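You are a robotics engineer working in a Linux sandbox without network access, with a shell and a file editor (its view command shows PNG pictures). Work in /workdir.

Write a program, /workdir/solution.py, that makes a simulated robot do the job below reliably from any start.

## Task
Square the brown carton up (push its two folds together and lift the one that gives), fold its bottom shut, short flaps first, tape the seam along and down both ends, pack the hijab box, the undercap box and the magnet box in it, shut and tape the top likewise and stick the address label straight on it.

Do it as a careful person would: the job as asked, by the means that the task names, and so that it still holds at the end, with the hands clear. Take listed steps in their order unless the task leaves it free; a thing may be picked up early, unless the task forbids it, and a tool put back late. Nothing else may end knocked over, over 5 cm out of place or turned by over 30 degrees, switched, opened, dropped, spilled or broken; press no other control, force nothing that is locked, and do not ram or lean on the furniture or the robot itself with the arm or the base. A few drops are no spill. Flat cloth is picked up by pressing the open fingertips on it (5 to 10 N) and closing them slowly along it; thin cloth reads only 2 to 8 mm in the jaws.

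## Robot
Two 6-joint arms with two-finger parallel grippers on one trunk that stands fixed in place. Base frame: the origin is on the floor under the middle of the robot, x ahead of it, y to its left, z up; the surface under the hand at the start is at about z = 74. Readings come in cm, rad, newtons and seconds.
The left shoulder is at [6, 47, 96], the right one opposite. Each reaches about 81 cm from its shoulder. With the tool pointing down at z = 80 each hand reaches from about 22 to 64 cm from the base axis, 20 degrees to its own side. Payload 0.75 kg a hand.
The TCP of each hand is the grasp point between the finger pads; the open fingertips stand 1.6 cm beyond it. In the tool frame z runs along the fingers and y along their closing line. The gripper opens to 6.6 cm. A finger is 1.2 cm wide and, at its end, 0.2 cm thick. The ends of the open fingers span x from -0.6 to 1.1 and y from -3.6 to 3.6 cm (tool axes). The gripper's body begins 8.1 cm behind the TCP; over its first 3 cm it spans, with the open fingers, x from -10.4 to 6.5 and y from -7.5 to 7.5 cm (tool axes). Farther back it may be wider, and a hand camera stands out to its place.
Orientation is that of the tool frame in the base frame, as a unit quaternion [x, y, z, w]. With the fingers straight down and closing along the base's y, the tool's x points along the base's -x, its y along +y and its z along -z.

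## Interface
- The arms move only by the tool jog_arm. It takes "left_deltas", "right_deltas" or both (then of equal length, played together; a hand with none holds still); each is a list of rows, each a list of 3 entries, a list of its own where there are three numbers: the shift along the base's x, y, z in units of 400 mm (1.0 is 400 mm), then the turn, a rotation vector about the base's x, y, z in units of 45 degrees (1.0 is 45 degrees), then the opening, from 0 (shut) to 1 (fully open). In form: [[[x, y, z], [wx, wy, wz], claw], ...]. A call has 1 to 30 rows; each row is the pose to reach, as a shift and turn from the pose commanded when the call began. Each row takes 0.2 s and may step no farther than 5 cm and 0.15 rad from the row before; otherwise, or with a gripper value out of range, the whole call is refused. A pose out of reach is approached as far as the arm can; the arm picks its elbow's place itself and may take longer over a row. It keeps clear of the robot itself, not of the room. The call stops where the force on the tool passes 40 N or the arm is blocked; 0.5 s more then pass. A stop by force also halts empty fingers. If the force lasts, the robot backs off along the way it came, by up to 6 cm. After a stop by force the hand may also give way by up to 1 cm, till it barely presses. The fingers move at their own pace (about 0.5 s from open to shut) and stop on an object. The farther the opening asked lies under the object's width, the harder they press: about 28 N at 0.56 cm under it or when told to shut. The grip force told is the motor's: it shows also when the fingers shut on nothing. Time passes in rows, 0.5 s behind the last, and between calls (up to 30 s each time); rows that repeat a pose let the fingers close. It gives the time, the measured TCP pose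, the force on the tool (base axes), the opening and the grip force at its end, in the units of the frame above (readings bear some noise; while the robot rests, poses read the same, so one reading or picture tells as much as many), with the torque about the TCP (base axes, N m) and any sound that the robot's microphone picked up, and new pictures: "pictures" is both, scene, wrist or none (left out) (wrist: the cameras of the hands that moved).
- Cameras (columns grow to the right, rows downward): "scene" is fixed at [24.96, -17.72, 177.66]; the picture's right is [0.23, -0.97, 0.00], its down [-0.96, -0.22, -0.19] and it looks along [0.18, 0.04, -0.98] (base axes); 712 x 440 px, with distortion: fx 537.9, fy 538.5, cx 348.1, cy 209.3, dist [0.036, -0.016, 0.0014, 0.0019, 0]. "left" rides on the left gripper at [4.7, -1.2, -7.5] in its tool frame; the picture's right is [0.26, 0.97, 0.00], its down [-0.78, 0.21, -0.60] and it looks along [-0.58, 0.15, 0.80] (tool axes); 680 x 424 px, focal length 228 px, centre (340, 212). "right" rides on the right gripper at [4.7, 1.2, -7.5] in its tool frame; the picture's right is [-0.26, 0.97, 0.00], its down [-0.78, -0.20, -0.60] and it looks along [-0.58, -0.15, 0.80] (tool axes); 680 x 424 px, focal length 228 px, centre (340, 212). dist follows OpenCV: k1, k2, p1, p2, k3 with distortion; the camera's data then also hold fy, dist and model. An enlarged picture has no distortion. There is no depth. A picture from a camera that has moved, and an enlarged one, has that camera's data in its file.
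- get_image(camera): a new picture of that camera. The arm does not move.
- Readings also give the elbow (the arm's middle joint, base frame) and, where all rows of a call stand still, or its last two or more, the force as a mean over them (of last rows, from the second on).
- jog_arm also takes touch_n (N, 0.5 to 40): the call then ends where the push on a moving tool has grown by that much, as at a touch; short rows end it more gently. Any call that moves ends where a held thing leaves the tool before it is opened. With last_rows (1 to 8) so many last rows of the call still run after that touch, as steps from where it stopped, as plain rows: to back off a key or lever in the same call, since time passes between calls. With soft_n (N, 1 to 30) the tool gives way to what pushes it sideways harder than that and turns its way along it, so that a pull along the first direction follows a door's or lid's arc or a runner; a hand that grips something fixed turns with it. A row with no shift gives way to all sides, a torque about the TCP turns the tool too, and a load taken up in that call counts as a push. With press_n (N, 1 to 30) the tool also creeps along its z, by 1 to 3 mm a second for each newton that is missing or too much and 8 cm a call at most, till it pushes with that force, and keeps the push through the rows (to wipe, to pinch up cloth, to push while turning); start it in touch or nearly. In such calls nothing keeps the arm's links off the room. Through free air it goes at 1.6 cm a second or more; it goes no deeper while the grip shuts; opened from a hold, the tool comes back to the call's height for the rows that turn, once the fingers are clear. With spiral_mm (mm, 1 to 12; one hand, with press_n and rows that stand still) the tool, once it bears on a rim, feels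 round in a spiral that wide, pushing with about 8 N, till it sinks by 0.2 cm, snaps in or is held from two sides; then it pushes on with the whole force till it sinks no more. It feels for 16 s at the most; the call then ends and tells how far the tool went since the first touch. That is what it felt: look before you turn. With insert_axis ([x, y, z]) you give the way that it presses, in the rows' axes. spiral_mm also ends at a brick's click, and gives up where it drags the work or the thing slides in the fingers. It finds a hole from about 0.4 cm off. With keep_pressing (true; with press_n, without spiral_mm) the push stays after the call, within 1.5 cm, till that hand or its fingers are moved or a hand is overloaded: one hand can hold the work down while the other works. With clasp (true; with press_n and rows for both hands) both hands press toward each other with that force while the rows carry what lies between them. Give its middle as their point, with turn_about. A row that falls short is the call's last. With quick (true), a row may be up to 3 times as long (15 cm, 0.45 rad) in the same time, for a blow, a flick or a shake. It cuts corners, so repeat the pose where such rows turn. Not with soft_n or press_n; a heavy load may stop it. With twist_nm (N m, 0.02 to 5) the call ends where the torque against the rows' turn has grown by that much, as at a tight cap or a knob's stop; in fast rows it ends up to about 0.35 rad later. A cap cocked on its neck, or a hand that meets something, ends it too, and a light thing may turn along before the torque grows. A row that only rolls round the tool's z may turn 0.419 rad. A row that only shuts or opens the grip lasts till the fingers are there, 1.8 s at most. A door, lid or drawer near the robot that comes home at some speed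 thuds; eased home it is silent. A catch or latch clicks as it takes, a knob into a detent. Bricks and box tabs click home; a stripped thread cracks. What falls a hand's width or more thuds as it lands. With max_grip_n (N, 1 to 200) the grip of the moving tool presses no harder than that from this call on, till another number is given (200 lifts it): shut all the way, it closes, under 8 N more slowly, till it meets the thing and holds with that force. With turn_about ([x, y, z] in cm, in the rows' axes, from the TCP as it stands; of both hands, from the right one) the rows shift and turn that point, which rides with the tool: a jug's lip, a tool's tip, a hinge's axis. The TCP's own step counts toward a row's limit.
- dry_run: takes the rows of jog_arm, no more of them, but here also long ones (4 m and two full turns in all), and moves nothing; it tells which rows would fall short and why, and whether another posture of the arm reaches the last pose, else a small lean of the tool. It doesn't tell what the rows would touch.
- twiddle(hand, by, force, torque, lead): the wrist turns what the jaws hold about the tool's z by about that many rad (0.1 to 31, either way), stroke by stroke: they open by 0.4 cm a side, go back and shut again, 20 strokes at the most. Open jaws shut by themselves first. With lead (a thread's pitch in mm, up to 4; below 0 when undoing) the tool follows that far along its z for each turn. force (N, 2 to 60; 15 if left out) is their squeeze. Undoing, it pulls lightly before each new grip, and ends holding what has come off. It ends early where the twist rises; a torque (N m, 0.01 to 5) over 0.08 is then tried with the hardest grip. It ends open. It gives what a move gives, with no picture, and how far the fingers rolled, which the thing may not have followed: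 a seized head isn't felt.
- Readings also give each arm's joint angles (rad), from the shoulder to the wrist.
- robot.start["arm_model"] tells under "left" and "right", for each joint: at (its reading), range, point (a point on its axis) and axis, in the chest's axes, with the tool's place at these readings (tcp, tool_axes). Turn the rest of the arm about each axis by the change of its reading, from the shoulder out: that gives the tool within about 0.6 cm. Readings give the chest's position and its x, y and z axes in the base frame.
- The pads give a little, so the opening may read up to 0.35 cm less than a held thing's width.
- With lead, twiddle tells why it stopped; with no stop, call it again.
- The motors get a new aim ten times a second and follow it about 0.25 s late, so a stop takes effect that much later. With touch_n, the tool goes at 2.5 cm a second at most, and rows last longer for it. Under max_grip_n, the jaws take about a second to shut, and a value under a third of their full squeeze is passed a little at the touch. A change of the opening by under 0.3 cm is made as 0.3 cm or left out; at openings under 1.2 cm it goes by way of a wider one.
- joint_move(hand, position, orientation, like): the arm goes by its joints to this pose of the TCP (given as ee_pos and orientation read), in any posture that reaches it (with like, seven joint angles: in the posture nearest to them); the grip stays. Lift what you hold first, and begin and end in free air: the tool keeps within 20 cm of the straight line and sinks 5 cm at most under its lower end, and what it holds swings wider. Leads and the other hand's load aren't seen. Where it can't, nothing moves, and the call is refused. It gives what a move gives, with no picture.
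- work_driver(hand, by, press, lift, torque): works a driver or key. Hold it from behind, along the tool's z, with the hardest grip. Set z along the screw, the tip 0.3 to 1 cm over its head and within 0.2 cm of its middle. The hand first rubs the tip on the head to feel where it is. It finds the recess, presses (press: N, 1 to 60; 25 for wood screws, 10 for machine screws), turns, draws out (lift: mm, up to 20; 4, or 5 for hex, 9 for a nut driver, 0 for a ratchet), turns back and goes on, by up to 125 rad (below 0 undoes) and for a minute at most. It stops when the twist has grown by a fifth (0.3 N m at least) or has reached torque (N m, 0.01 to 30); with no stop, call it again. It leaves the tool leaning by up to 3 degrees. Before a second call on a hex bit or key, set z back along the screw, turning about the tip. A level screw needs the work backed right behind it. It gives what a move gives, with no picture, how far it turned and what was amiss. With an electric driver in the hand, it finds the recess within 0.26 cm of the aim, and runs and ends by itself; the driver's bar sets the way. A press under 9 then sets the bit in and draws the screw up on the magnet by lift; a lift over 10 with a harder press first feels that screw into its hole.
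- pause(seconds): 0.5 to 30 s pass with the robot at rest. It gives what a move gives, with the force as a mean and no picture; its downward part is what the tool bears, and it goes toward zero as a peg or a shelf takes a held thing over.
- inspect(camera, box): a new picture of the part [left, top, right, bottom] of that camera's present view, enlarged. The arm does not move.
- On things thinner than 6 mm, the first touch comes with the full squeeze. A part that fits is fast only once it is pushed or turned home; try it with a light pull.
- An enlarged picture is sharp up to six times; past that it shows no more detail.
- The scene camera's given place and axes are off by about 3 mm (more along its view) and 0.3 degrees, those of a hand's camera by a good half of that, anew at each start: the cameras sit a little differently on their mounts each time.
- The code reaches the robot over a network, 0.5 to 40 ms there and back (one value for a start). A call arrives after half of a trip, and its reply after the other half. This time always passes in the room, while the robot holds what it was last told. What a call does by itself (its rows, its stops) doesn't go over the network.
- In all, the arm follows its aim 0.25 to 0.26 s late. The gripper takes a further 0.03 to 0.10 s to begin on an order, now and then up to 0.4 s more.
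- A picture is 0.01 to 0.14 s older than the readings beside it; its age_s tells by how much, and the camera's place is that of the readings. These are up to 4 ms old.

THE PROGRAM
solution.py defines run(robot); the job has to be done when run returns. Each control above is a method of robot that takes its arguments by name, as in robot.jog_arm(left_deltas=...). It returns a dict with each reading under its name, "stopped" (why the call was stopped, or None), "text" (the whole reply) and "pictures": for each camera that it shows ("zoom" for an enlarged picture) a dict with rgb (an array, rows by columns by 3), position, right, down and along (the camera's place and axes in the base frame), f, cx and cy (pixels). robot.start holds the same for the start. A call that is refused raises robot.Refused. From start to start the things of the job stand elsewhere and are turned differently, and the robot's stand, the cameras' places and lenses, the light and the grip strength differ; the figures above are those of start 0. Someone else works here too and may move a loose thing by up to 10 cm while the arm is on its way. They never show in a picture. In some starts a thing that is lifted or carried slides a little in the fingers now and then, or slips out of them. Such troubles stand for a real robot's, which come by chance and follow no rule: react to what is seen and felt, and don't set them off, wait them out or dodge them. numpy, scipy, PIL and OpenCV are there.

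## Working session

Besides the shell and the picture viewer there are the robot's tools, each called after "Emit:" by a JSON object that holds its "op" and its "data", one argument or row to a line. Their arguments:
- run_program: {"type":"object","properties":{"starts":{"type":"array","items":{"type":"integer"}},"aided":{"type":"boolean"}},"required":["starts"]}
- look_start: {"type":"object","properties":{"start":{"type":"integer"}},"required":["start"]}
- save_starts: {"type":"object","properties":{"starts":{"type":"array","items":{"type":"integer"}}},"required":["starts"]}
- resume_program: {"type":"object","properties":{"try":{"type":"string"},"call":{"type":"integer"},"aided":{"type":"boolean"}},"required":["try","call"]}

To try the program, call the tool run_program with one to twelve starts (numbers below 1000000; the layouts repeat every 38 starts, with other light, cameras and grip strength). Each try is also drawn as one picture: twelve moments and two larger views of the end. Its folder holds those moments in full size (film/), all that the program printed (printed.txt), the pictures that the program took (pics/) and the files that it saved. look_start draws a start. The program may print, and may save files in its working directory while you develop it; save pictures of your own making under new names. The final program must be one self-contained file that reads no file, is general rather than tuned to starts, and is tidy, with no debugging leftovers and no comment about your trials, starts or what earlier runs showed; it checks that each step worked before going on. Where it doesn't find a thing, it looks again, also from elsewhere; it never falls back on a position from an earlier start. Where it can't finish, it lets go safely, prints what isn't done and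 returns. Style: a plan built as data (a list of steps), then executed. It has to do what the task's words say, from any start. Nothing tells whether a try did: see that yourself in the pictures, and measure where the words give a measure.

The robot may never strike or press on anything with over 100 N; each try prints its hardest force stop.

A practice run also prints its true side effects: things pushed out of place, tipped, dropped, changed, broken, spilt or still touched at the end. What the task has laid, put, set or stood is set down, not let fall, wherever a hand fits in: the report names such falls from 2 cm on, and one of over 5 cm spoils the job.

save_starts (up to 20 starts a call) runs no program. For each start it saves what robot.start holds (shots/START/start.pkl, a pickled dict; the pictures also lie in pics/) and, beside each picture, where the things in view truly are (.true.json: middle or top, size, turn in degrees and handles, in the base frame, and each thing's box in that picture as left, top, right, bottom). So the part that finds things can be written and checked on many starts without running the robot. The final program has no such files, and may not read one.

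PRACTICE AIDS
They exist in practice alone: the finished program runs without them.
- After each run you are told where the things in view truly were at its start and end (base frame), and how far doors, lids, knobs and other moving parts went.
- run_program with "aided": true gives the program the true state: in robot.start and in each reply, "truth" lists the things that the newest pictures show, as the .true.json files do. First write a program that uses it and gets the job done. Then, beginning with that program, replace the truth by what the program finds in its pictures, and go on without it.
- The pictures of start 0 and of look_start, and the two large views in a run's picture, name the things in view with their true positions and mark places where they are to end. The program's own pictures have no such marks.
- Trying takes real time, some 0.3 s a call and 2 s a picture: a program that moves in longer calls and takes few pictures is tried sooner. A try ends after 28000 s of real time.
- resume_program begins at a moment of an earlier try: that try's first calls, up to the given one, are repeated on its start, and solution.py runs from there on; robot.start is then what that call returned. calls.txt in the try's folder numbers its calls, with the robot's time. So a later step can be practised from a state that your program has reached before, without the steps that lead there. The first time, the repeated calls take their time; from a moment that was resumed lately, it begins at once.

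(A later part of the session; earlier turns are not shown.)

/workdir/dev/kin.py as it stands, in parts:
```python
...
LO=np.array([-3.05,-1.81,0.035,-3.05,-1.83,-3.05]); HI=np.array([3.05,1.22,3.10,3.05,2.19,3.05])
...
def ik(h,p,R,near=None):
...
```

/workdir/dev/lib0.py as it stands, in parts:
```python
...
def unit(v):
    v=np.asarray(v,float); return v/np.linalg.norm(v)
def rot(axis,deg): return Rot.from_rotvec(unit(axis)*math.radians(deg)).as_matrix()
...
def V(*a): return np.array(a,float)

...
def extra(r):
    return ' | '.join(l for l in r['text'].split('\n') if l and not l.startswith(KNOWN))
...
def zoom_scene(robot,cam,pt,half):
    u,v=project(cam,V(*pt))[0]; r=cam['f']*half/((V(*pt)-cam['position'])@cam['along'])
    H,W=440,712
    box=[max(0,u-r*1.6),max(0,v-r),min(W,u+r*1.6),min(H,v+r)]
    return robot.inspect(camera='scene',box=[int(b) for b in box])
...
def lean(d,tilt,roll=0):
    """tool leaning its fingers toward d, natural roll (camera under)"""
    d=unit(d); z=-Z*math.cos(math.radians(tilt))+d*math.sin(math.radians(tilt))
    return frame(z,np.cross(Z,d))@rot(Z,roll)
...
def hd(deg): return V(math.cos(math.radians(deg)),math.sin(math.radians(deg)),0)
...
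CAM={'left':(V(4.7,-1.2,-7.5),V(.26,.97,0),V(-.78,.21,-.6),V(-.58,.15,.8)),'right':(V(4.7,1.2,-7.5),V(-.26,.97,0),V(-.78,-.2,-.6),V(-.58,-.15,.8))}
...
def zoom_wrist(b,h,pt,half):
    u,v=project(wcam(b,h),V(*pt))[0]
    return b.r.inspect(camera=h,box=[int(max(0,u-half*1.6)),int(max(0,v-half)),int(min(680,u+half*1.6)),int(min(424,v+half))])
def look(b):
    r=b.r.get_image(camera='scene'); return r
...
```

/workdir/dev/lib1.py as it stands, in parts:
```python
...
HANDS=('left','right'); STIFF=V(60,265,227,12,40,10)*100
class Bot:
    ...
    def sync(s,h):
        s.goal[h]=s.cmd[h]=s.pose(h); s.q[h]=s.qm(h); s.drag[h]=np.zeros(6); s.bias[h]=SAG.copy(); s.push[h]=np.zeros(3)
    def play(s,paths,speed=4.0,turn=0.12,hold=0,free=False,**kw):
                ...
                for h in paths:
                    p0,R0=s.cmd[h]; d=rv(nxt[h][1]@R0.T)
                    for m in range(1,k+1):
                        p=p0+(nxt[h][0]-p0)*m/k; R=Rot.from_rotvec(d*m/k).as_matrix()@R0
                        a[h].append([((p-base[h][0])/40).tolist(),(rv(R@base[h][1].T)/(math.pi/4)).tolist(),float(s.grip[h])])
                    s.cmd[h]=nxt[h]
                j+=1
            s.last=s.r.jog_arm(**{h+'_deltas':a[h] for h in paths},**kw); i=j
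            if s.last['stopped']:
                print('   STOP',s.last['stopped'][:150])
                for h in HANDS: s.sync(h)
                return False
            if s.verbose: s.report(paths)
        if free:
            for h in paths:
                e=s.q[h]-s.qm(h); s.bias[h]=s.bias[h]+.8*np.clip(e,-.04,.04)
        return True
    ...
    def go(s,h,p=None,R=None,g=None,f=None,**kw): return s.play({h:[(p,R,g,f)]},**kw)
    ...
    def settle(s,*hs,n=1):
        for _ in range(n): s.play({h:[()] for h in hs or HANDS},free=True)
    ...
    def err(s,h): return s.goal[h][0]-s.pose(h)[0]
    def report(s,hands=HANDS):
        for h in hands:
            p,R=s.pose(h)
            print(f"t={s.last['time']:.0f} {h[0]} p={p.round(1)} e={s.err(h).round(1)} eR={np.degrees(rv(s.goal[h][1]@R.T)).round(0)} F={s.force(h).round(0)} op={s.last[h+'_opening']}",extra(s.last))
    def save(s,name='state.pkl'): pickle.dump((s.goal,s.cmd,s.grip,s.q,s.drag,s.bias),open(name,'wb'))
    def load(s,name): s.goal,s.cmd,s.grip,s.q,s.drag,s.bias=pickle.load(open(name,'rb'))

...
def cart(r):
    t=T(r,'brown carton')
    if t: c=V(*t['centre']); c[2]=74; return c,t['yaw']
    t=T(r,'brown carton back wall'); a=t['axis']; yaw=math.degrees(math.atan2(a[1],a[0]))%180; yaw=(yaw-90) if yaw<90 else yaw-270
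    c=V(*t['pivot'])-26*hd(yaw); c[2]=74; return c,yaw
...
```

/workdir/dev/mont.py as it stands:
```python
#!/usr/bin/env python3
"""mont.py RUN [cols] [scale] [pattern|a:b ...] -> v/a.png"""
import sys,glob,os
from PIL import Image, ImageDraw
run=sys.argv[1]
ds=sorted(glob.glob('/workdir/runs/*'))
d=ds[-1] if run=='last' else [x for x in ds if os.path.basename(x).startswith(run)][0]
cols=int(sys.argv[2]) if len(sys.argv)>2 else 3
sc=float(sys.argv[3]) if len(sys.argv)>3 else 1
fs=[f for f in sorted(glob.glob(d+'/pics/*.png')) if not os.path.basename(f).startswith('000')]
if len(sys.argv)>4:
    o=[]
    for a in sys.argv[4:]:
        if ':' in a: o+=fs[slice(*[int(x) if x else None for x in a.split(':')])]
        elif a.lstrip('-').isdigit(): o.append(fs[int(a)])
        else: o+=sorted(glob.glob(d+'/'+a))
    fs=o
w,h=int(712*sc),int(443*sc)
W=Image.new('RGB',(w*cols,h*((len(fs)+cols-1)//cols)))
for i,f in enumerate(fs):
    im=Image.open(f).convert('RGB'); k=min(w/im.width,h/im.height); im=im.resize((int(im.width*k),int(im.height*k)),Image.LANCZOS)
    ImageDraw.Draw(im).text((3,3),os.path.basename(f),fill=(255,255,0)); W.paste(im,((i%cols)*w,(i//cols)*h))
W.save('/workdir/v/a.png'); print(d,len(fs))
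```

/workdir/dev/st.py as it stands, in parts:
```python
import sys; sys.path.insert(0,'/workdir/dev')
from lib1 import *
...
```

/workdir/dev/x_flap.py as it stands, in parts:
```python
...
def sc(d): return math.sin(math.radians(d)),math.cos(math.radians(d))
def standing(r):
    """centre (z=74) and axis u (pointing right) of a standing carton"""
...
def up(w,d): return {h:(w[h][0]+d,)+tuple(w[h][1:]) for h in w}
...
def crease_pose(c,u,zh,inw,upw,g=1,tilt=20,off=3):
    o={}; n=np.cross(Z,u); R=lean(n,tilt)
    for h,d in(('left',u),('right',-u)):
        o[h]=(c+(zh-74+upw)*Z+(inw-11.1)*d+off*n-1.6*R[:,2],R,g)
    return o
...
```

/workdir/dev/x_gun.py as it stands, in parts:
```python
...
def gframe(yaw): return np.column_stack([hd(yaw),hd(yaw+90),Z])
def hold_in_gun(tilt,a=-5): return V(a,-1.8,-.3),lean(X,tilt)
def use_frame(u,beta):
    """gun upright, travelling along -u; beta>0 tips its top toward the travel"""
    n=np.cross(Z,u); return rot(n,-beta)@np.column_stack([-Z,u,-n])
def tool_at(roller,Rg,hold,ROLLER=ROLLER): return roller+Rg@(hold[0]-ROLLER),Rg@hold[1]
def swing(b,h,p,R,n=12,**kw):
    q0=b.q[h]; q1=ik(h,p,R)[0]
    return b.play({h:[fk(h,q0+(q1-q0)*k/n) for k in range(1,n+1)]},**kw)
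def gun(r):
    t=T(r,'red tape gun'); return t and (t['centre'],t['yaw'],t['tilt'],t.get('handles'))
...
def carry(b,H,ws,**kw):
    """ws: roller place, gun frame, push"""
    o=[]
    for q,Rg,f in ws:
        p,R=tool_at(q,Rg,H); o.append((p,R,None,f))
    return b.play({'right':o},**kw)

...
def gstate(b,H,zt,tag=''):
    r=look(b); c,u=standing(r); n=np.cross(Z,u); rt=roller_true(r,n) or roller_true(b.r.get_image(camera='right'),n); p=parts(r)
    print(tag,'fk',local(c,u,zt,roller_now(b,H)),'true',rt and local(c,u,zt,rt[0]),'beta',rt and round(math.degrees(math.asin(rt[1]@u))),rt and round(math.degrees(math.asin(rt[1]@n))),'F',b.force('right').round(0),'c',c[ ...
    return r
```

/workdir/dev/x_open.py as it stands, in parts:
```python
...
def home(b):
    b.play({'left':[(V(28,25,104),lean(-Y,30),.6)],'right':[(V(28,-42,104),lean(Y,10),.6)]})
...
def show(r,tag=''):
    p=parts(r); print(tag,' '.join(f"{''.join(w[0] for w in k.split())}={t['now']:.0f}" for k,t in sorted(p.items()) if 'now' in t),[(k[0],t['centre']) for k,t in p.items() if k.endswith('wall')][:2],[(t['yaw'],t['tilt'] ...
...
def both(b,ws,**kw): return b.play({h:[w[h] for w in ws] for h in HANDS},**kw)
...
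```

View /workdir/v/a.png

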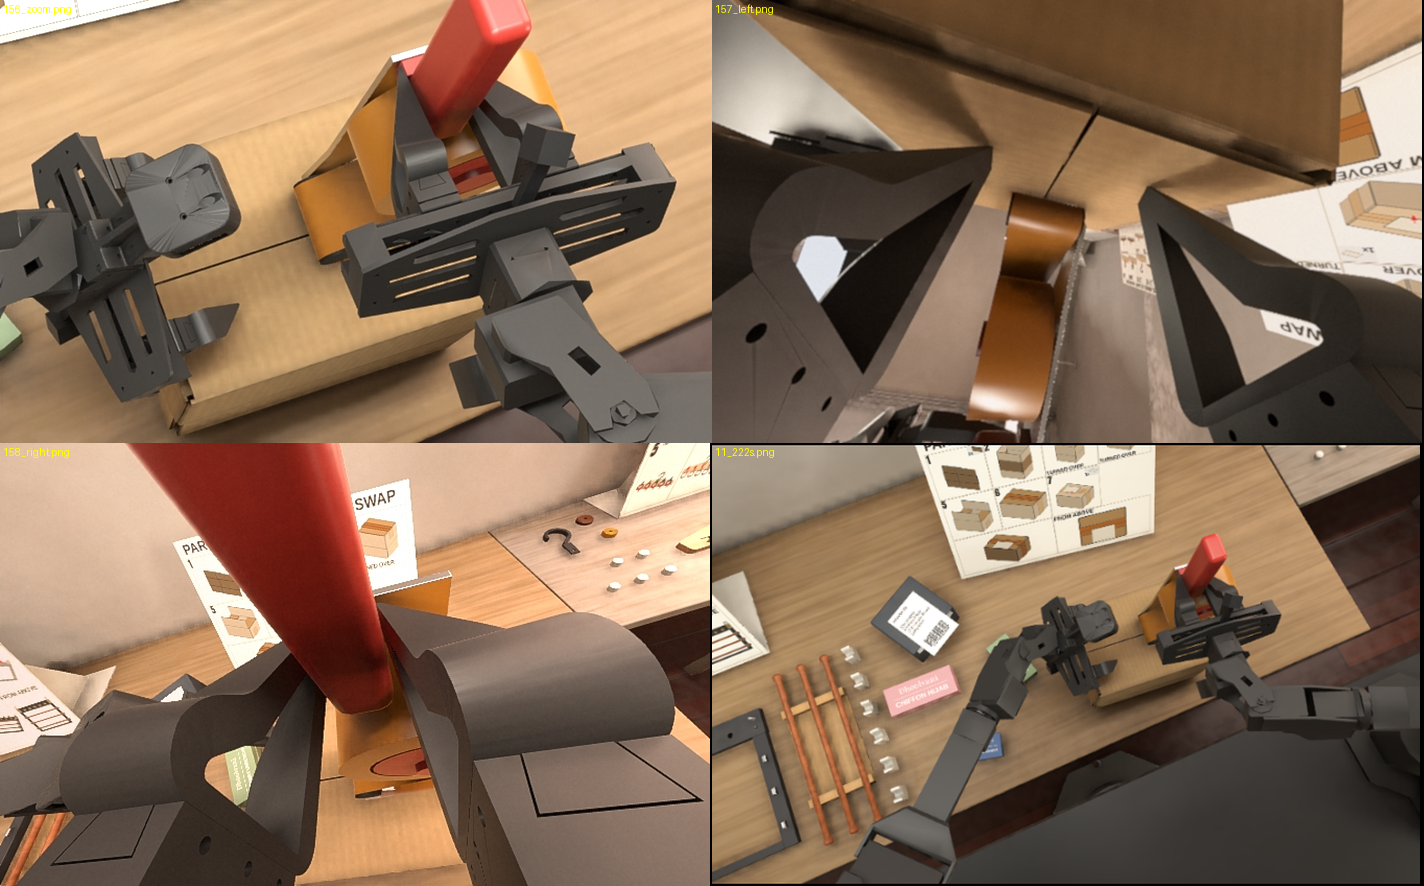

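```bash
cd /workdir; sed -i 's/pickle.dump((s.goal,s.cmd,s.grip,s.q,s.drag,s.bias),/pickle.dump((s.goal,s.cmd,s.grip,s.q,s.drag,s.bias,s.push),/; s/s.goal,s.cmd,s.grip,s.q,s.drag,s.bias=pickle.load(open(name,.rb.))/s.goal,s.cmd,s.grip,s.q,s.drag,s.bias,s.push=(pickle.load(open(name,"rb"))+(s.push,))[:7]/' dev/lib1.py
cat >> dev/lib1.py <<'E'

def aim(h,eye,target,upv=Z):
    """tool pose that puts the hand camera at eye, looking at target, camera under the fingers"""
    a=unit(target-eye); rt=unit(np.cross(upv,a)); c=CAM[h]
    Ct=np.column_stack([unit(c[1]),np.cross(unit(c[3]),unit(c[1])),unit(c[3])]); R=np.column_stack([rt,np.cross(a,rt),a])@Ct.T
    R=Rot.from_matrix(R).as_matrix(); return eye-R@c[0],R
E
cat > solution.py <<'E'
import sys; sys.path.insert(0,'/workdir/dev')
from x_gun import *
def run(robot):
    robot.start.update(robot.pause(seconds=.5))
    b=Bot(robot); b.load('/workdir/runs/041_start22/end.pkl'); b.push['left']=-10*Z
    H=hold_in_gun(22,-3.5); c,u=standing(look(b)); zt=91.85
    Rg=use_frame(u,0); P=lambda s,z: c+s*u+(zt-74+z)*Z; O=0*Z
    def step(tag,*ws,**kw): carry(b,H,ws,speed=1,**kw); return gstate(b,H,zt,tag)
    b.go('left',b.goal['left'][0]+6*Z-6*u,f=O,speed=1); gstate(b,H,zt,'off')
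    b.go('left',V(30,8,97),lean(unit(V(.7,-.7,0)),85)); b.report(['left'])
    zoom_wrist(b,'left',P(2,2),70)
    r=step('top',(P(-5,0),Rg,O)); zoom_wrist(b,'left',P(-2,2),90)
    r=step('lift',(P(-5,4),Rg,O)); zoom_wrist(b,'left',P(-2,2),90)
    zoom_scene(robot,r['pictures']['scene'],P(3,0),14)
E
```

```text
(no output)
```

Emit:
{"op": "resume_program", "data": {
  "try": "041_start22",
  "call": 135,
  "aided": true
}}

```text
start 22: the program ran to its end; ended at 231 s after 13 calls; force stops 0; side effects: swap gun is still touched; picture: runs/042_start22/film.png
truly, at the start (base frame, cm): brown carton middle [38.6, -7.2, 74.2], turned -85.0 degrees; hijab box middle [48.9, 30.0, 75.9], turned -92.0 degrees; brown carton inside top [34.2, -7.5, 81.8], turned -85.0 degrees; undercap box middle [47.6, 11.6, 75.7], turned 17.0 degrees; magnet box middle [34.1, 22.8, 75.3], turned -104.0 degrees; address label middle [60.0, 24.3, 81.5], turned -60.0 degrees; rung bracket middle [38.3, 40.5, 76.1], turned -90.0 degrees; brown carton left bottom flap middle [29.9, -4.4, 74.8], turned to 0.0 degrees (shut 90.0, open 0.0); brown carton front bottom flap middle [29.8, -7.9, 74.2], turned to 0.0 degrees (shut 90.0, open 0.0); rung bracket middle [44.1, 40.5, 76.1], turned -86.0 degrees; brown carton left wall middle [38.4, -3.7, 74.8], turned to 2.0 degrees (shut 90.0, open 0.0); rung bracket middle [32.5, 40.5, 76.1], turned -94.0 degrees; rung bracket middle [49.9, 40.5, 76.1], turned -94.0 degrees; brown carton back bottom flap middle [31.0, -22.8, 75.1], turned to 0.0 degrees (shut 90.0, open 0.0); brown carton back wall middle [39.9, -22.1, 75.1], turned to 178.0 degrees (shut 90.0, open 0.0); rung middle [46.5, 45.7, 75.9], turned 0.0 degrees
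truly, at the end (base frame, cm): brown carton middle [31.4, -10.5, 86.6], turned -95.0 degrees; hijab box middle [48.9, 30.0, 75.9], turned -92.0 degrees; undercap box middle [47.6, 11.6, 75.7], turned 17.0 degrees; magnet box middle [34.1, 22.8, 75.3], turned -104.0 degrees; address label middle [60.0, 24.3, 81.5], turned -60.0 degrees; red tape gun middle [39.3, -12.2, 108.7], turned -143.0 degrees; brown carton left bottom flap middle [39.8, -3.9, 90.8], turned to 97.2 degrees (shut 90.0, open 0.0); brown carton left wall middle [40.1, -0.1, 86.6], turned to 90.0 degrees (shut 90.0, open 0.0); brown carton front bottom flap middle [35.2, -10.9, 91.7], turned to 90.6 degrees (shut 90.0, open 0.0); brown carton back bottom flap middle [42.9, -11.6, 91.7], turned to 90.8 degrees (shut 90.0, open 0.0); brown carton left top flap middle [40.1, -0.2, 78.2], turned to 1.3 degrees (shut 90.0, open 0.0); brown carton right bottom flap middle [38.4, -18.6, 90.8], turned to 97.1 degrees (shut 90.0, open 0.0); brown carton back wall middle [46.7, -11.9, 86.6], turned to 90.0 degrees (shut 90.0, open 0.0); brown carton front top flap middle [31.5, -10.5, 77.8], turned to 1.5 degrees (shut 90.0, open 0.0); brown carton right wall middle [38.1, -22.4, 86.6], turned to 90.0 degrees (shut 90.0, open 0.0); brown carton back top flap middle [46.7, -11.9, 77.8], turned to 0.0 degrees (shut 90.0, open 0.0)
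truly, parts that move: brown carton left bottom flap turns from 90 (shut) to 0 (open) degrees: 0 at the start, 0 to 97.2 on the way, 97.2 at the end; brown carton front bottom flap turns from 90 (shut) to 0 (open) degrees: 0 at the start, 0 to 90.6 on the way, 90.6 at the end; brown carton left wall turns from 90 (shut) to 0 (open) degrees: 2 at the start, 2 to 90 on the way, 90 at the end; brown carton back bottom flap turns from 90 (shut) to 0 (open) degrees: 0 at the start, 0 to 90.8 on the way, 90.8 at the end; brown carton back wall turns from 90 (shut) to 0 (open) degrees: 178 at the start, 90 to 178 on the way, 90 at the end; brown carton right wall turns from 90 (shut) to 0 (open) degrees: 90 at the start, 89.9 to 90 on the way, 90 at the end; brown carton right bottom flap turns from 90 (shut) to 0 (open) degrees: 95.2 at the start, 95.2 to 97.1 on the way, 97.1 at the end; brown carton right top flap turns from 90 (shut) to 0 (open) degrees: 0 at the start, 0 to 0 on the way, 0 at the end
off fk [-1.2  0.9  1.4] true [0.3 0.5 1.2] beta 1 -1 F [-3. -7.  6.] c [ 39.  -11.2] -95 [91, 91, 0] 
   WARN left [ 0.96  0.11  2.27  3.02  0.52 -3.12] 29.8
t=228 l p=[33.4  5.7 98.1] e=[-3.4  2.3 -1.1] eR=[-12.  -4.  16.] F=[ 6. -8. -4.] op=6.59 left hand out of reach, approached as far as the arm can: row 7 (row 7: joint 6 at its end (1 is at the shoulder); short by 0.4 cm and 0.035 rad)
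top fk [-5.4  1.1  1.4] true [-3.8  0.6  1.1] beta 0 -1 F [ -3. -10.   7.] c [ 39.1 -11.2] -95 [91, 91, 2] heard: rip
lift fk [-4.8 -0.1  2.7] true [-3.1 -0.7  2.4] beta 4 -4 F [  2.   1. -12.] c [ 39.1 -11.2] -95 [91, 91, 2]
```

```bash
cd /workdir; python3 dev/mont.py last 2 1 'pics/*zoom.png'; tail -2 runs/042_start22/calls.txt
```

```text
/workdir/runs/042_start22 4
147 230.6 s inspect
148 230.6 s inspect
```

View /workdir/v/a.png

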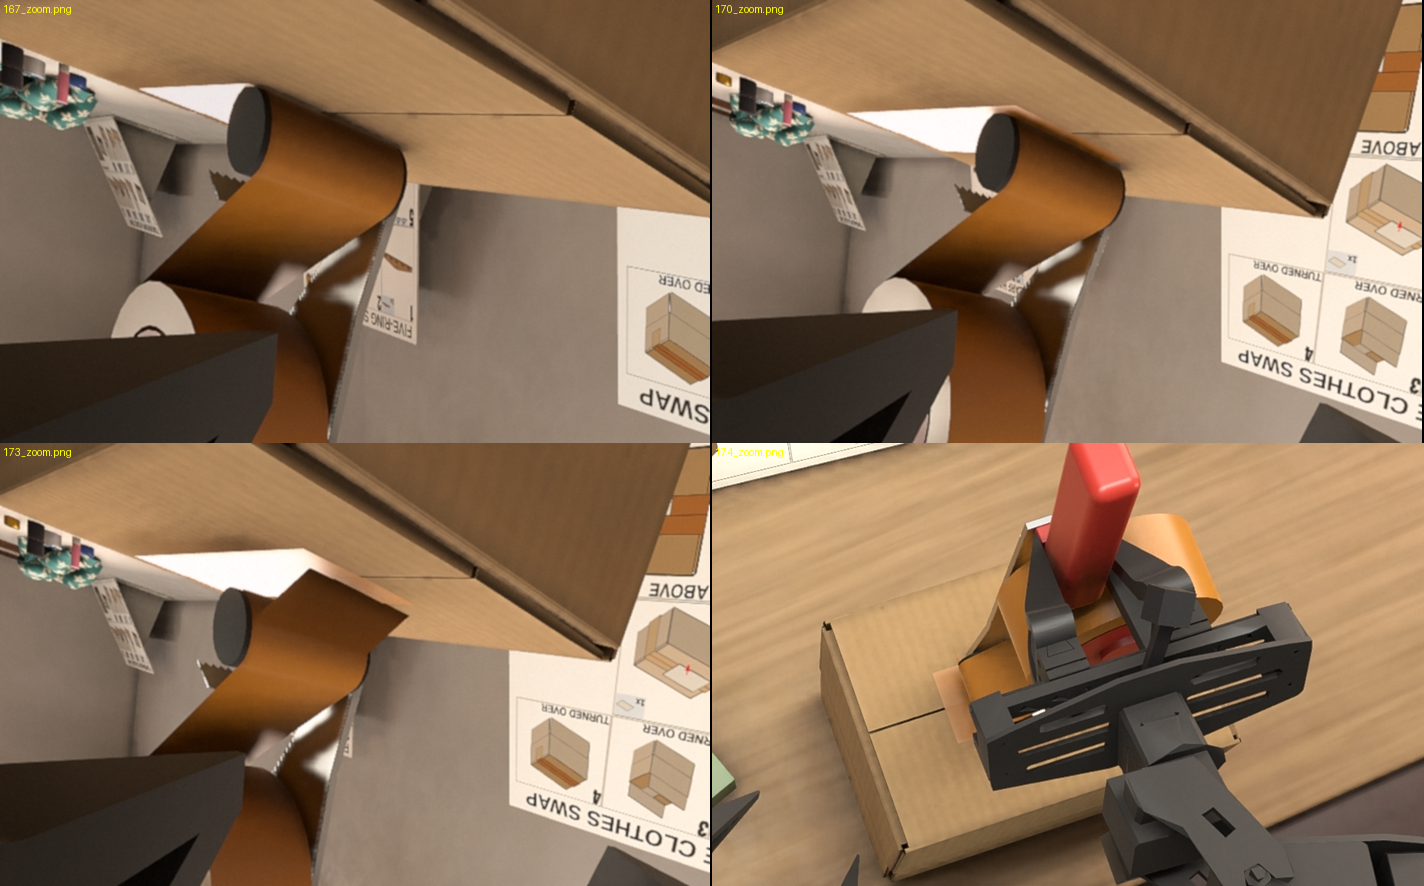

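```bash
cd /workdir; cat > solution.py <<'E'
import sys; sys.path.insert(0,'/workdir/dev')
from x_gun import *
def run(robot):
    b=Bot(robot)
    b.play({'left':[(V(25,50,108),DOWN)],'right':[(V(30,-30,108),DOWN)]})
    H=hold_in_gun(22,-3.5)
    u=hd(-42); c=V(40,-8,74)
    swing(b,'right',*tool_at(c+14*u+20*Z,use_frame(u,10),H))
    for zt in(91.85,84.8):
      for s,z,be in((0,1.2,20),(-11,1.2,45),(-12.5,-6,45),(-12.5,-6,55),(-11,1.2,45)):
        carry(b,H,[(c+s*u+(zt-74+z)*Z,use_frame(u,be),0*Z)]); b.report(['right']); print(b.q['right'])
        if be==55 and zt<90:
            b.go('left',V(45,30,100),lean(hd(-120),62)); robot.get_image(camera='left'); look(b)
E
```

```text
(no output)
```

Emit:
{"op": "run_program", "data": {
  "starts": [22],
  "aided": true
}}

```text
start 22: the program ran to its end; ended at 24 s after 15 calls; force stops 0; side effects: none; picture: runs/043_start22/film.png
truly, at the start (base frame, cm): brown carton middle [38.6, -7.2, 74.2], turned -85.0 degrees; hijab box middle [48.9, 30.0, 75.9], turned -92.0 degrees; brown carton inside top [34.2, -7.5, 81.8], turned -85.0 degrees; undercap box middle [47.6, 11.6, 75.7], turned 17.0 degrees; magnet box middle [34.1, 22.8, 75.3], turned -104.0 degrees; address label middle [60.0, 24.3, 81.5], turned -60.0 degrees; rung bracket middle [38.3, 40.5, 76.1], turned -90.0 degrees; brown carton left bottom flap middle [29.9, -4.4, 74.8], turned to 0.0 degrees (shut 90.0, open 0.0); brown carton front bottom flap middle [29.8, -7.9, 74.2], turned to 0.0 degrees (shut 90.0, open 0.0); rung bracket middle [44.1, 40.5, 76.1], turned -86.0 degrees; brown carton left wall middle [38.4, -3.7, 74.8], turned to 2.0 degrees (shut 90.0, open 0.0); rung bracket middle [32.5, 40.5, 76.1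], turned -94.0 degrees; rung bracket middle [49.9, 40.5, 76.1], turned -94.0 degrees; brown carton back bottom flap middle [31.0, -22.8, 75.1], turned to 0.0 degrees (shut 90.0, open 0.0); brown carton back wall middle [39.9, -22.1, 75.1], turned to 178.0 degrees (shut 90.0, open 0.0); rung middle [46.5, 45.7, 75.9], turned 0.0 degrees
truly, at the end (base frame, cm): hijab box middle [48.9, 30.0, 75.9], turned -92.0 degrees; brown carton inside top [34.2, -7.5, 81.8], turned -85.0 degrees; undercap box middle [47.6, 11.6, 75.7], turned 17.0 degrees; magnet box middle [34.1, 22.8, 75.3], turned -104.0 degrees; address label middle [60.0, 24.3, 81.5], turned -60.0 degrees; rung bracket middle [44.1, 40.5, 76.1], turned -86.0 degrees; rung bracket middle [49.9, 40.5, 76.1], turned -94.0 degrees; rung bracket middle [38.3, 40.5, 76.1], turned -90.0 degrees; rung bracket middle [55.7, 40.5, 76.1], turned -90.0 degrees; label feeder middle [62.2, 25.6, 77.7], turned -60.0 degrees; rung middle [46.5, 45.7, 75.9], turned 0.0 degrees; rung bracket middle [32.5, 40.5, 76.1], turned -94.0 degrees; rung bracket middle [61.5, 40.5, 76.1], turned -86.0 degrees; rung middle [46.5, 50.5, 75.9], turned 0.0 degrees; rung rest middle [46.5, 50.5, 75.0], turned -90.0 degrees; brown carton back top flap middle [48.7, -21.4, 75.1], turned to 0.0 degrees (shut 90.0, open 0.0)
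truly, parts that move: brown carton left bottom flap turns from 90 (shut) to 0 (open) degrees: 0 at the start, 0 to 0 on the way, 0 at the end; brown carton front bottom flap turns from 90 (shut) to 0 (open) degrees: 0 at the start, 0 to 0 on the way, 0 at the end; brown carton left wall turns from 90 (shut) to 0 (open) degrees: 2 at the start, 2 to 2 on the way, 2 at the end; brown carton back bottom flap turns from 90 (shut) to 0 (open) degrees: 0 at the start, 0 to 0 on the way, 0 at the end; brown carton back wall turns from 90 (shut) to 0 (open) degrees: 178 at the start, 178 to 178 on the way, 178 at the end; brown carton back top flap turns from 90 (shut) to 0 (open) degrees: 0 at the start, 0 to 0 on the way, 0 at the end; brown carton front top flap turns from 90 (shut) to 0 (open) degrees: 0 at the start, 0 to 0 on the way, 0 at the end; brown carton left top flap turns from 90 (shut) to 0 (open) degrees: 0 at the start, 0 to 0 on the way, 0 at the end
   WARN right [ 0.81 -0.05  1.88 -0.63  0.13  3.5 ] 20.3
t=8 r p=[ 44.8 -11.4 111.3] e=[-6.9  5.7 -0.5] eR=[-2. -5.  1.] F=[9. 9. 3.] op=6.59 right hand out of reach, approached as far as the arm can: row 3 (row 3: joint 6 at its end (1 is at the shoulder); short by 2.2 cm and 0.017 rad)
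[ 1.03 -0.02  1.88 -1.27  0.32  4.14]
   WARN right [ 1.15  0.02  1.86 -1.4   0.45  4.23] 19.7
t=9 r p=[ 44.7 -11.3 111.3] e=[-20.3  17.8  -3.5] eR=[-19. -23.   1.] F=[10.  9.  2.] op=6.59 right hand out of reach, approached as far as the arm can: row 1 (row 1: joint 6 at its end (1 is at the shoulder); short by 3.4 cm and 0.087 rad)
[ 1.52  0.31  1.59 -1.48  0.92  4.1 ]
   WARN right [ 1.54  0.37  1.63 -1.55  0.93  4.22] 14.8
t=10 r p=[ 44.2 -11.5 109.4] e=[-20.9  18.9  -8.8] eR=[-19. -23.  -0.] F=[1. 4. 3.] op=6.59 right hand out of reach, approached as far as the arm can: row 1 (row 1: joint 6 at its end (1 is at the shoulder); short by 1.1 cm and 0.017 rad)
[ 1.55  0.44  1.65 -1.61  0.94  4.33]
   WARN right [ 1.58  0.49  1.61 -1.62  0.99  4.28] 14.5
t=11 r p=[ 44.1 -11.4 109.4] e=[-22.6  20.5 -10.7] eR=[-25. -30.  -0.] F=[0. 1. 3.] op=6.59 right hand out of reach, approached as far as the arm can: row 1 (row 1: joint 6 at its end (1 is at the shoulder); short by 1.4 cm and 0.07 rad)
[ 1.6   0.55  1.57 -1.63  1.05  4.23]
   WARN right [ 1.58  0.46  1.59 -1.59  1.    4.2 ] 14.1
t=12 r p=[ 47.2 -14.1 118.5] e=[-22.8  20.5 -10.7] eR=[-26. -31.  -1.] F=[-4. -2. -5.] op=6.59 
[ 1.52  0.31  1.59 -1.48  0.92  4.1 ]
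   WARN right [ 1.44  0.24  1.71 -1.52  0.81  4.22] 16.5
t=14 r p=[ 60.6 -26.6 114.2] e=[-22.6  20.9 -10.5] eR=[-25. -30.  -1.] F=[-14.  -1.  -4.] op=6.59 
[ 1.03  0.07  2.02 -1.98  0.33  4.89]
   WARN right [ 1.15  0.11  1.99 -1.87  0.47  4.75] 22.8
t=15 r p=[ 47.3 -13.6 110.4] e=[-22.9  20.1  -9.6] eR=[-25. -31.  -0.] F=[12.  7. -0.] op=6.59 
[ 1.52  0.41  1.69 -1.63  0.92  4.35]
   WARN right [ 1.54  0.48  1.7  -1.69  0.94  4.46] 16.4
t=16 r p=[ 45.9 -13.4 104.4] e=[-22.6  20.8 -10.8] eR=[-25. -29.  -1.] F=[-1.  1.  2.] op=6.59 
[ 1.55  0.57  1.7  -1.74  0.96  4.56]
   WARN right [ 1.58  0.63  1.65 -1.73  1.01  4.49] 15.3
t=17 r p=[ 44.1 -11.8 102.4] e=[-22.6  20.9 -10.8] eR=[-25. -30.  -1.] F=[1. 2. 5.] op=6.59 
[ 1.6   0.69  1.59 -1.73  1.06  4.41]
   WARN right [ 1.58  0.59  1.64 -1.71  1.02  4.41] 15.1
t=24 r p=[ 47.3 -14.5 110.4] e=[-22.9  20.9  -9.7] eR=[-25. -32.  -0.] F=[ 0.  3. -5.] op=6.59 
[ 1.52  0.41  1.69 -1.63  0.92  4.35]
```

```bash
cd /workdir; cat >> dev/kin.py <<'E'
def branches(h,p,R):
    q,slack=ik(h,p,R); w=lambda x:(x+math.pi)%(2*math.pi)-math.pi
    return [q,np.array([q[0],q[1],q[2],w(q[3]+math.pi),-q[4],w(q[5]+math.pi)])]
def follow(h,poses,q):
    """joint path along the poses from posture q; returns path, margin to limits, least wrist bend, least slack"""
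    Q=[];sl=99
    for p,R in poses:
        q,s=ik(h,p,R,q); Q.append(q); sl=min(sl,s)
    Q=np.array(Q); return Q,min((Q-LO).min(),(HI-Q).min()),np.abs(Q[:,4]).min(),sl
E
cat > dev/t2.py <<'E'
import sys; sys.path.insert(0,'/workdir/dev')
from x_gun import *
def path(c,u,zt,H,b0=8,b1=45):
    W=[(16,-5,b0),(12.5,-5,b0),(12.5,1.5,b0),(0,1.2,b0+10),(-11,1.2,b1),(-12.5,0,b1),(-12.5,-6,b1),(-12.5,-6,15)]
    W=np.array(W,float); t=np.linspace(0,len(W)-1,60); W=np.array([np.interp(t,range(len(W)),W[:,i]) for i in range(3)]).T
    return [tool_at(c+s*u+(zt-74+z)*Z,use_frame(u,be),H) for s,z,be in W]
if __name__=='__main__':
  for tilt in(12,22,32):
    H=hold_in_gun(tilt,-3.5)
    for yaw in(-70,-60,-50,-40,-30,-20,-10):
        o=[]
        for zt in(91.85,84.8):
            P=path(V(40,-8,74),hd(yaw),zt,H); best=None
            for q in branches('right',*P[0]):
                Q,m,w,s=follow('right',P,q)
                if best is None or m>best[1]: best=(Q,m,w,s)
            Q,m,w,s=best; o.append(f"m{m:.2f} w{w:.2f} s{s:.0f} q0={Q[0][3:].round(1)} q1={Q[-9][3:].round(1)}")
        print(tilt,yaw,' | '.join(o))
E
python3 dev/t2.py; python3 dev/mont.py last 2 1 -2:
```

```text
12 -70 m0.30 w0.49 s2 q0=[-2.4  0.5 -0.7] q1=[-1.5  1.2 -2.2] | m0.21 w0.61 s3 q0=[-2.6  0.7 -0.5] q1=[-1.5  1.2 -2. ]
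12 -60 m0.16 w0.24 s7 q0=[ 0.1 -0.4  2.9] q1=[ 1.5 -1.1  1.2] | m0.11 w0.45 s8 q0=[ 0.1 -0.7  2.9] q1=[ 1.5 -1.1  1.3]
12 -50 m-1.58 w0.17 s12 q0=[2.6 0.4 0.3] q1=[ 4.5  1.  -1.8] | m-1.45 w0.41 s14 q0=[2.8 0.6 0.1] q1=[ 4.4  1.  -1.6]
12 -40 m-1.41 w0.18 s18 q0=[2.1 0.5 0.7] q1=[ 4.3  0.9 -1.6] | m-1.25 w0.42 s19 q0=[2.4 0.7 0.4] q1=[ 4.2  0.9 -1.4]
12 -30 m-1.19 w0.21 s17 q0=[1.9 0.7 0.9] q1=[ 4.1  0.8 -1.4] | m-0.99 w0.45 s19 q0=[2.1 0.8 0.6] q1=[ 3.9  0.9 -1.2]
12 -20 m-0.86 w0.28 s14 q0=[1.7 0.8 1.1] q1=[ 3.7  0.7 -1.2] | m-0.66 w0.52 s15 q0=[1.8 0.9 0.8] q1=[ 3.6  0.9 -1. ]
12 -10 m-0.33 w0.37 s9 q0=[1.5 1.  1.2] q1=[ 3.3  0.7 -0.9] | m-0.25 w0.62 s11 q0=[1.6 1.  1. ] q1=[ 3.2  1.  -0.8]
22 -70 m0.04 w0.37 s-1 q0=[-1.8  0.4 -1.3] q1=[-1.3  1.4 -2.5] | m0.08 w0.47 s0 q0=[-2.3  0.5 -0.8] q1=[-1.3  1.3 -2.3]
22 -60 m0.45 w0.14 s4 q0=[-2.5  0.1 -0.8] q1=[-1.4  1.2 -2.2] | m0.25 w0.23 s6 q0=[ 0.2 -0.4  2.8] q1=[ 1.7 -1.2  1.1]
22 -50 m-1.60 w0.06 s9 q0=[-1.1 -0.2 -2.3] q1=[-4.6 -1.   1.1] | m-1.73 w0.12 s11 q0=[2.7 0.4 0.2] q1=[ 4.7  1.  -1.8]
22 -40 m-1.71 w0.11 s15 q0=[1.6 0.4 1.2] q1=[-1.6  0.9  4.4] | m-1.57 w0.13 s17 q0=[2.1 0.4 0.7] q1=[ 4.5  0.9 -1.7]
22 -30 m-1.95 w0.08 s15 q0=[1.5 0.6 1.3] q1=[-1.8  0.8  4.5] | m-1.36 w0.16 s18 q0=[1.8 0.6 0.9] q1=[ 4.3  0.8 -1.5]
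22 -20 m0.27 w0.04 s12 q0=[1.3 0.7 1.4] q1=[ 1.  -0.6  1.6] | m-1.08 w0.23 s14 q0=[1.6 0.7 1.1] q1=[ 3.9  0.8 -1.3]
22 -10 m-1.06 w0.08 s8 q0=[1.3 0.9 1.4] q1=[ 3.7  0.5 -1.3] | m-0.69 w0.33 s10 q0=[1.4 0.9 1.2] q1=[ 3.6  0.8 -1. ]
32 -70 m0.05 w0.41 s-4 q0=[-1.1  0.4 -2.1] q1=[-1.2  1.6 -2.6] | m-0.07 w0.35 s-3 q0=[-1.7  0.4 -1.4] q1=[-1.2  1.5 -2.5]
32 -60 m0.31 w0.22 s1 q0=[-0.6  0.2 -2.7] q1=[-1.2  1.4 -2.4] | m0.27 w0.13 s3 q0=[-2.   0.1 -1.2] q1=[-1.2  1.3 -2.2]
32 -50 m-1.24 w0.19 s6 q0=[0.5 0.2 2.5] q1=[-1.3  1.2  4. ] | m-1.43 w0.02 s8 q0=[-1.3 -0.1 -2.1] q1=[-4.5 -1.1  1.1]
32 -40 m-1.18 w0.32 s11 q0=[0.9 0.4 2. ] q1=[-1.4  1.   4.1] | m-1.60 w0.16 s14 q0=[-1.7 -0.3 -1.8] q1=[-4.6 -1.   1.2]
32 -30 m-1.19 w0.35 s13 q0=[1.  0.6 1.8] q1=[-1.5  0.8  4.2] | m-1.76 w0.13 s16 q0=[1.3 0.5 1.4] q1=[-1.7  0.8  4.5]
32 -20 m-1.29 w0.15 s10 q0=[1.  0.8 1.7] q1=[-1.7  0.7  4.3] | m-2.38 w0.06 s13 q0=[1.2 0.7 1.4] q1=[-1.9  0.7  4.7]
32 -10 m-1.43 w0.05 s7 q0=[1.  0.9 1.7] q1=[-1.9  0.5  4.5] | m-0.53 w0.06 s9 q0=[1.1 0.8 1.5] q1=[ 0.9 -0.6  1.8]
/workdir/runs/043_start22 2
```

View /workdir/v/a.png

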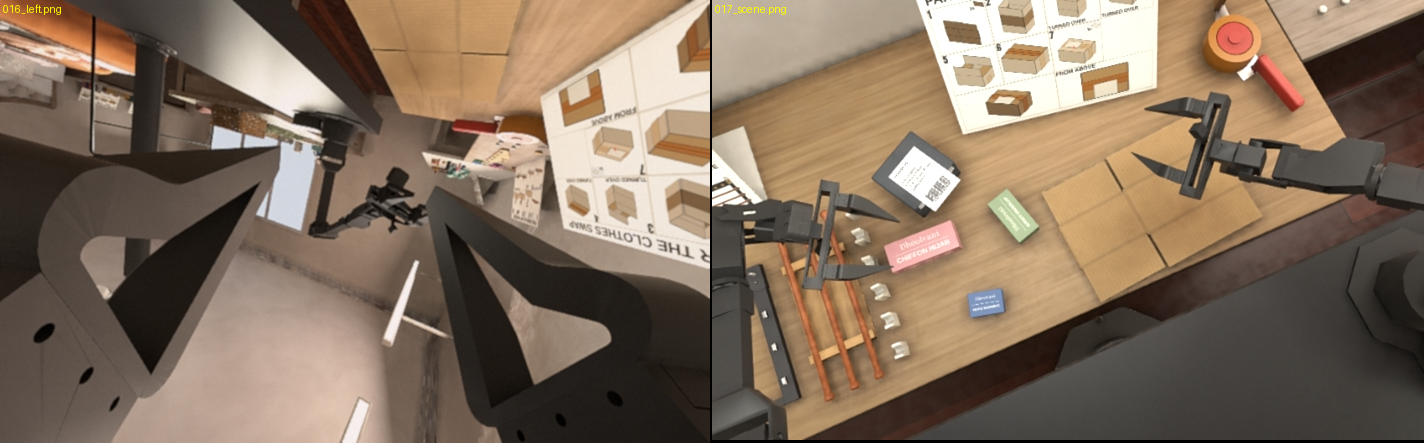

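```bash
cd /workdir; cat > dev/t3.py <<'E'
import sys; sys.path.insert(0,'/workdir/dev')
from t2 import *
for tilt in(10,20,40):
    H=(V(-3.5,-1.8,-.3),lean(X,tilt,180))
    for yaw in(-60,-50,-40,-30,-20,-10):
        o=[]
        for zt in(91.85,84.8):
            P=path(V(40,-8,74),hd(yaw),zt,H); best=None
            for q in branches('right',*P[0]):
                Q,m,w,s=follow('right',P,q)
                if best is None or m>best[1]: best=(Q,m,w,s)
            Q,m,w,s=best; o.append(f"m{m:.2f} w{w:.2f} s{s:.0f} q0={Q[0][3:].round(1)} q1={Q[-9][3:].round(1)}")
        print(tilt,yaw,' | '.join(o))
E
python3 dev/t3.py; sed -n 1,30p dev/layouts.py
```

```text
10 -60 m0.53 w0.28 s8 q0=[ 0.1 -0.5 -0.2] q1=[ 1.5 -1.1 -1.9] | m0.41 w0.51 s9 q0=[ 0.1 -0.7 -0.2] q1=[ 1.4 -1.1 -1.8]
10 -50 m0.69 w0.23 s13 q0=[-0.5 -0.5  0.3] q1=[ 1.3 -1.  -1.7] | m0.56 w0.47 s14 q0=[-0.4 -0.7  0.1] q1=[ 1.2 -1.  -1.6]
10 -40 m0.84 w0.24 s18 q0=[-0.9 -0.6  0.6] q1=[ 1.1 -0.9 -1.6] | m0.69 w0.48 s20 q0=[-0.7 -0.7  0.4] q1=[ 1.  -1.  -1.4]
10 -30 m0.92 w0.27 s18 q0=[-1.2 -0.7  0.8] q1=[ 0.8 -0.8 -1.3] | m0.79 w0.51 s19 q0=[-1.  -0.8  0.6] q1=[ 0.7 -0.9 -1.1]
10 -20 m0.79 w0.33 s14 q0=[-1.4 -0.8  1. ] q1=[ 0.5 -0.7 -1.1] | m0.67 w0.58 s15 q0=[-1.3 -0.9  0.8] q1=[ 0.4 -1.  -1. ]
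10 -10 m0.65 w0.42 s9 q0=[-1.6 -1.   1.1] q1=[ 0.1 -0.7 -0.8] | m0.55 w0.68 s11 q0=[-1.5 -1.   0.9] q1=[ 0.  -1.  -0.8]
20 -60 m0.47 w0.18 s5 q0=[ 0.4 -0.2 -0.6] q1=[ 1.7 -1.2 -2.2] | m0.37 w0.26 s6 q0=[ 0.2 -0.4 -0.3] q1=[ 1.7 -1.1 -2. ]
20 -50 m0.21 w0.06 s10 q0=[ 2.3  0.2 -2.5] q1=[-1.5  1.   1.1] | m0.54 w0.17 s12 q0=[-0.4 -0.4  0.2] q1=[ 1.5 -1.  -1.8]
20 -40 m0.83 w0.05 s15 q0=[ 1.8  0.4 -2.1] q1=[-1.7  0.9  1.3] | m0.69 w0.19 s17 q0=[-0.9 -0.5  0.6] q1=[ 1.3 -0.9 -1.6]
20 -30 m0.86 w0.02 s16 q0=[-1.6 -0.6  1.2] q1=[-1.9  0.8  1.5] | m0.83 w0.22 s18 q0=[-1.3 -0.6  0.8] q1=[ 1.  -0.9 -1.4]
20 -20 m0.49 w0.07 s13 q0=[ 1.4  0.8 -1.8] q1=[ 0.9 -0.6 -1.5] | m0.73 w0.29 s14 q0=[-1.5 -0.7  1. ] q1=[ 0.7 -0.8 -1.2]
20 -10 m0.68 w0.14 s9 q0=[-1.8 -0.9  1.4] q1=[ 0.5 -0.5 -1.2] | m0.60 w0.39 s10 q0=[-1.7 -0.9  1.1] q1=[ 0.3 -0.8 -1. ]
40 -60 m0.08 w0.43 s-2 q0=[-0.3  0.4  0.2] q1=[-1.1  1.6  0.5] | m0.06 w0.22 s-0 q0=[-0.7  0.2  0.6] q1=[-1.1  1.4  0.7]
40 -50 m0.51 w0.42 s3 q0=[ 0.1  0.4 -0.4] q1=[-1.1  1.3  0.7] | m0.43 w0.19 s5 q0=[ 0.3  0.2 -0.5] q1=[-1.2  1.2  0.9]
40 -40 m0.73 w0.48 s9 q0=[ 0.5  0.5 -0.8] q1=[-1.2  1.1  0.8] | m0.63 w0.28 s11 q0=[ 0.7  0.3 -1.1] q1=[-1.3  1.   1. ]
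40 -30 m0.91 w0.51 s11 q0=[ 0.6  0.7 -1. ] q1=[-1.3  0.9  0.9] | m0.80 w0.35 s14 q0=[ 0.8  0.5 -1.3] q1=[-1.4  0.9  1.1]
40 -20 m0.81 w0.36 s8 q0=[ 0.7  0.8 -1.2] q1=[-1.4  0.8  0.9] | m0.76 w0.17 s11 q0=[ 0.9  0.7 -1.4] q1=[-1.6  0.8  1.3]
40 -10 m0.66 w0.28 s5 q0=[ 0.7  1.  -1.3] q1=[-1.5  0.6  1. ] | m0.63 w0.04 s8 q0=[ 0.9  0.9 -1.4] q1=[-1.9  0.6  1.4]
import json,glob,pickle,numpy as np,cv2,math
def things(s):
    o={}
    for f in sorted(glob.glob(f'/workdir/shots/{s}/pics/*.true.json')):
        for t in json.load(open(f))['things']:
            o[(t['name'],tuple(t.get('centre',t.get('top'))))]=t
    return list(o.values())
def get(s,n):
    for t in things(s):
        if t['name']==n: return t
if __name__=='__main__':
    k=2.1; W,H=int(125*k),int(75*k)
    im=np.full((H*7,W*6,3),255,np.uint8)
    names=set()
    for s in range(38):
        ox,oy=(s%6)*W,(s//6)*H
        P=lambda x,y:(int(ox+(55-y)*k),int(oy+(88-x)*k))
        cv2.rectangle(im,(ox,oy),(ox+W,oy+H),(0,0,0),1); cv2.putText(im,str(s),(ox+3,oy+12),0,.45,(0,0,0))
        cv2.line(im,P(26,55),P(26,-70),(200,200,200)); cv2.line(im,P(20,0),P(80,0),(220,220,220))
        for t in things(s):
            names.add(t['name'])
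            if 'size' not in t or 'centre' not in t: continue
            c=np.array(t['centre'][:2]); a=math.radians(t.get('yaw',0)); u=np.array([math.cos(a),math.sin(a)]); n=np.array([-u[1],u[0]]); sx,sy=t['size'][:2]
            col={'hijab box':(180,120,255),'undercap box':(0,160,0),'magnet box':(255,0,0),'address label':(0,0,0),'tape gun':(0,0,255)}.get(t['name'],(150,150,150))
            if t['name']=='brown carton': c=c+7.5*u; sx,sy=37,25.3; col=(0,110,180)
            cv2.polylines(im,[np.array([P(*(c+u*sx/2*i+n*sy/2*j)) for i,j in((1,1),(1,-1),(-1,-1),(-1,1))])],True,col,1,cv2.LINE_AA)
    cv2.imwrite('/workdir/v/a.png',im); print(names)
```

```bash
cd /workdir; python3 - <<'E'
s=open('dev/lib1.py').read()
s=s.replace("""            if s.last['stopped']:
                print('   STOP',s.last['stopped'][:150])
""","""            if 'out of reach' in s.last['text']:
                print('   REACH',extra(s.last)[:200])
                for h in paths: s.sync(h)
                return False
            if s.last['stopped']:
                print('   STOP',s.last['stopped'][:150])
""")
open('dev/lib1.py','w').write(s)
E
cat > dev/x_work.py <<'E'
from x_gun import *
O=0*Z
def cl(m,u,ph,gap=0,F=0,t0=8):
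    o={}
    for h,d in(('left',u),('right',-u)):
        R=rot(-u,ph)@lean(d,90-t0*math.cos(math.radians(ph))); o[h]=(m-(11.35+gap)*d-1.6*R[:,2],R,1,F*d)
    return o
def standup(b,c,u,to,u2):
    m=c+8.3*Z
    both(b,[cl(m+14*Z,u,0,6),cl(m,u,0,2)],free=True); b.settle()
    both(b,[cl(m,u,0),cl(m,u,0,F=6)],speed=1); b.report()
    hi=to+17*Z
    both(b,[cl(m+8*Z,u,0,F=6),cl(hi,u2,0,F=6)],speed=2); show(look(b),'lift')
    both(b,[cl(hi,u2,ph,F=6) for ph in range(10,91,10)]); show(look(b),'turned')
    lo=to+12.5*Z
    both(b,[cl(lo,u2,90,F=6)],speed=1); b.report()
    both(b,[cl(lo,u2,90),cl(lo,u2,90,3)],speed=1); show(look(b),'let go')
    both(b,[cl(lo+15*Z,u2,0,9,t0=40)])
def crease(b,c,u,zh,angle=147):
    n=np.cross(Z,u)
    def P(inw,upw,F=0,Fz=0,g=1):
        o=crease_pose(c,u,zh,inw,upw,g); return {h:o[h]+(F*d-Fz*Z,) for h,d in(('left',u),('right',-u))}
    both(b,[P(-7,10),P(-7,6)],free=True); b.settle()
    both(b,[P(-4.5,5.7),P(-3.4,5.5,2),P(-1,4.5,2,2),P(1,2.7,1,3),P(1.6,.5,0,3),P(1.4,-2.8,0,3)],speed=1.5); show(look(b),'down'); b.report()
    w={h:.55+(zh-b.tip(h)[2]+.4)*math.tan(math.radians(180-angle)) for h in HANDS}
    both(b,[{h:P(w[h]/2-.2,-2.8,0,2,(6.6+(w[h]-6.6)*k)/6.6)[h] for h in HANDS} for k in(.3,.6,1)],hold=4); show(look(b),'pinch'); b.report()
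    b.last=b.r.pause(seconds=10)
    both(b,[P(1.2,-2.8)],hold=2); both(b,[P(1.2,2),P(-5,11)],speed=2); show(look(b),'free')
def long2(c,u,zh,th,F=0,r=5.5):
    o={}; n=np.cross(Z,u); s,k=sc(th)
    for h,e,head,roll in(('left',-n,-42,-90),('right',n,115,90)):
        tip=c+(zh-74)*Z-7.7*e+r*(s*e+k*Z)+(-k*e*.5+s*Z*.15)
        R=lean(rot(Z,head)@u,42,roll); o[h]=(tip-1.6*R[:,2],R,0,F*(k*e-s*Z))
    return o
def fold_long(b,c,u,zh):
    both(b,[up(long2(c,u,zh,-20),6*Z),long2(c,u,zh,-20)],free=True); b.settle()
    for a,e in((0,30),(40,70),(80,90)):
        both(b,[long2(c,u,zh,t,3.5) for t in range(a,e+1,10)],speed=1.5); show(look(b),e); print(b.err('left').round(1),b.err('right').round(1))
    b.last=b.r.pause(seconds=10)
    both(b,[long2(c,u,zh,t) for t in range(80,29,-10)],speed=1.5); show(look(b),'back')
    both(b,[up(long2(c,u,zh,20),4*Z)]); home(b)
def flipped(tilt=14,a=-3.7): return V(a,-1.8,-.3),lean(X,tilt,180)
def swingq(b,h,q1,n=14,**kw):
    q0=b.q[h]; return b.play({h:[fk(h,q0+(q1-q0)*k/n) for k in range(1,n+1)]},**kw)
def take_gun2(b,G,yaw,H):
    Rg=gframe(yaw); p=G+Rg@H[0]; R=Rg@H[1]
    q=ik('right',p+14*Z,R)[0]; print(q,ik('right',p,R,q)); swingq(b,'right',q)
    b.play({'right':[(p-6*R[:,2],R,.8)]},free=True); b.settle('right')
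    b.go('right',p,R,speed=1.5); b.settle('right')
    b.go('right',g=0,hold=4,max_grip_n=200); b.report(['right'])
    b.go('right',p+4*Z,f=4*Z,speed=1); b.report(['right']); print(gun(look(b)))
    b.go('right',p+26*Z-8*X,speed=2)
E
cat > solution.py <<'E'
import sys; sys.path.insert(0,'/workdir/dev')
from x_work import *
def run(robot):
    robot.start.update(robot.pause(seconds=.5))
    b=Bot(robot); r=look(b); c,yaw=cart(r)
    standup(b,c,hd(yaw),V(41,-7,74),hd(-62)); c,u=standing(look(b)); print(c,u)
    crease(b,c,u,91.3); c,u=standing(look(b))
    fold_long(b,c,u,91.65)
    H=flipped(); take_gun2(b,V(59.9,-46.1,76.9),10,H); c,u=standing(look(b)); print(c,u)
    p,R=tool_at(c+20*u+15*Z,use_frame(u,8),H); q=min(branches('right',p,R),key=lambda q:abs(q[3])); print(b.q['right'],q)
    swingq(b,'right',q,turn=.08); b.settle('right',n=2); gstate(b,H,91.85); b.save()
E
```

```text
(no output)
```

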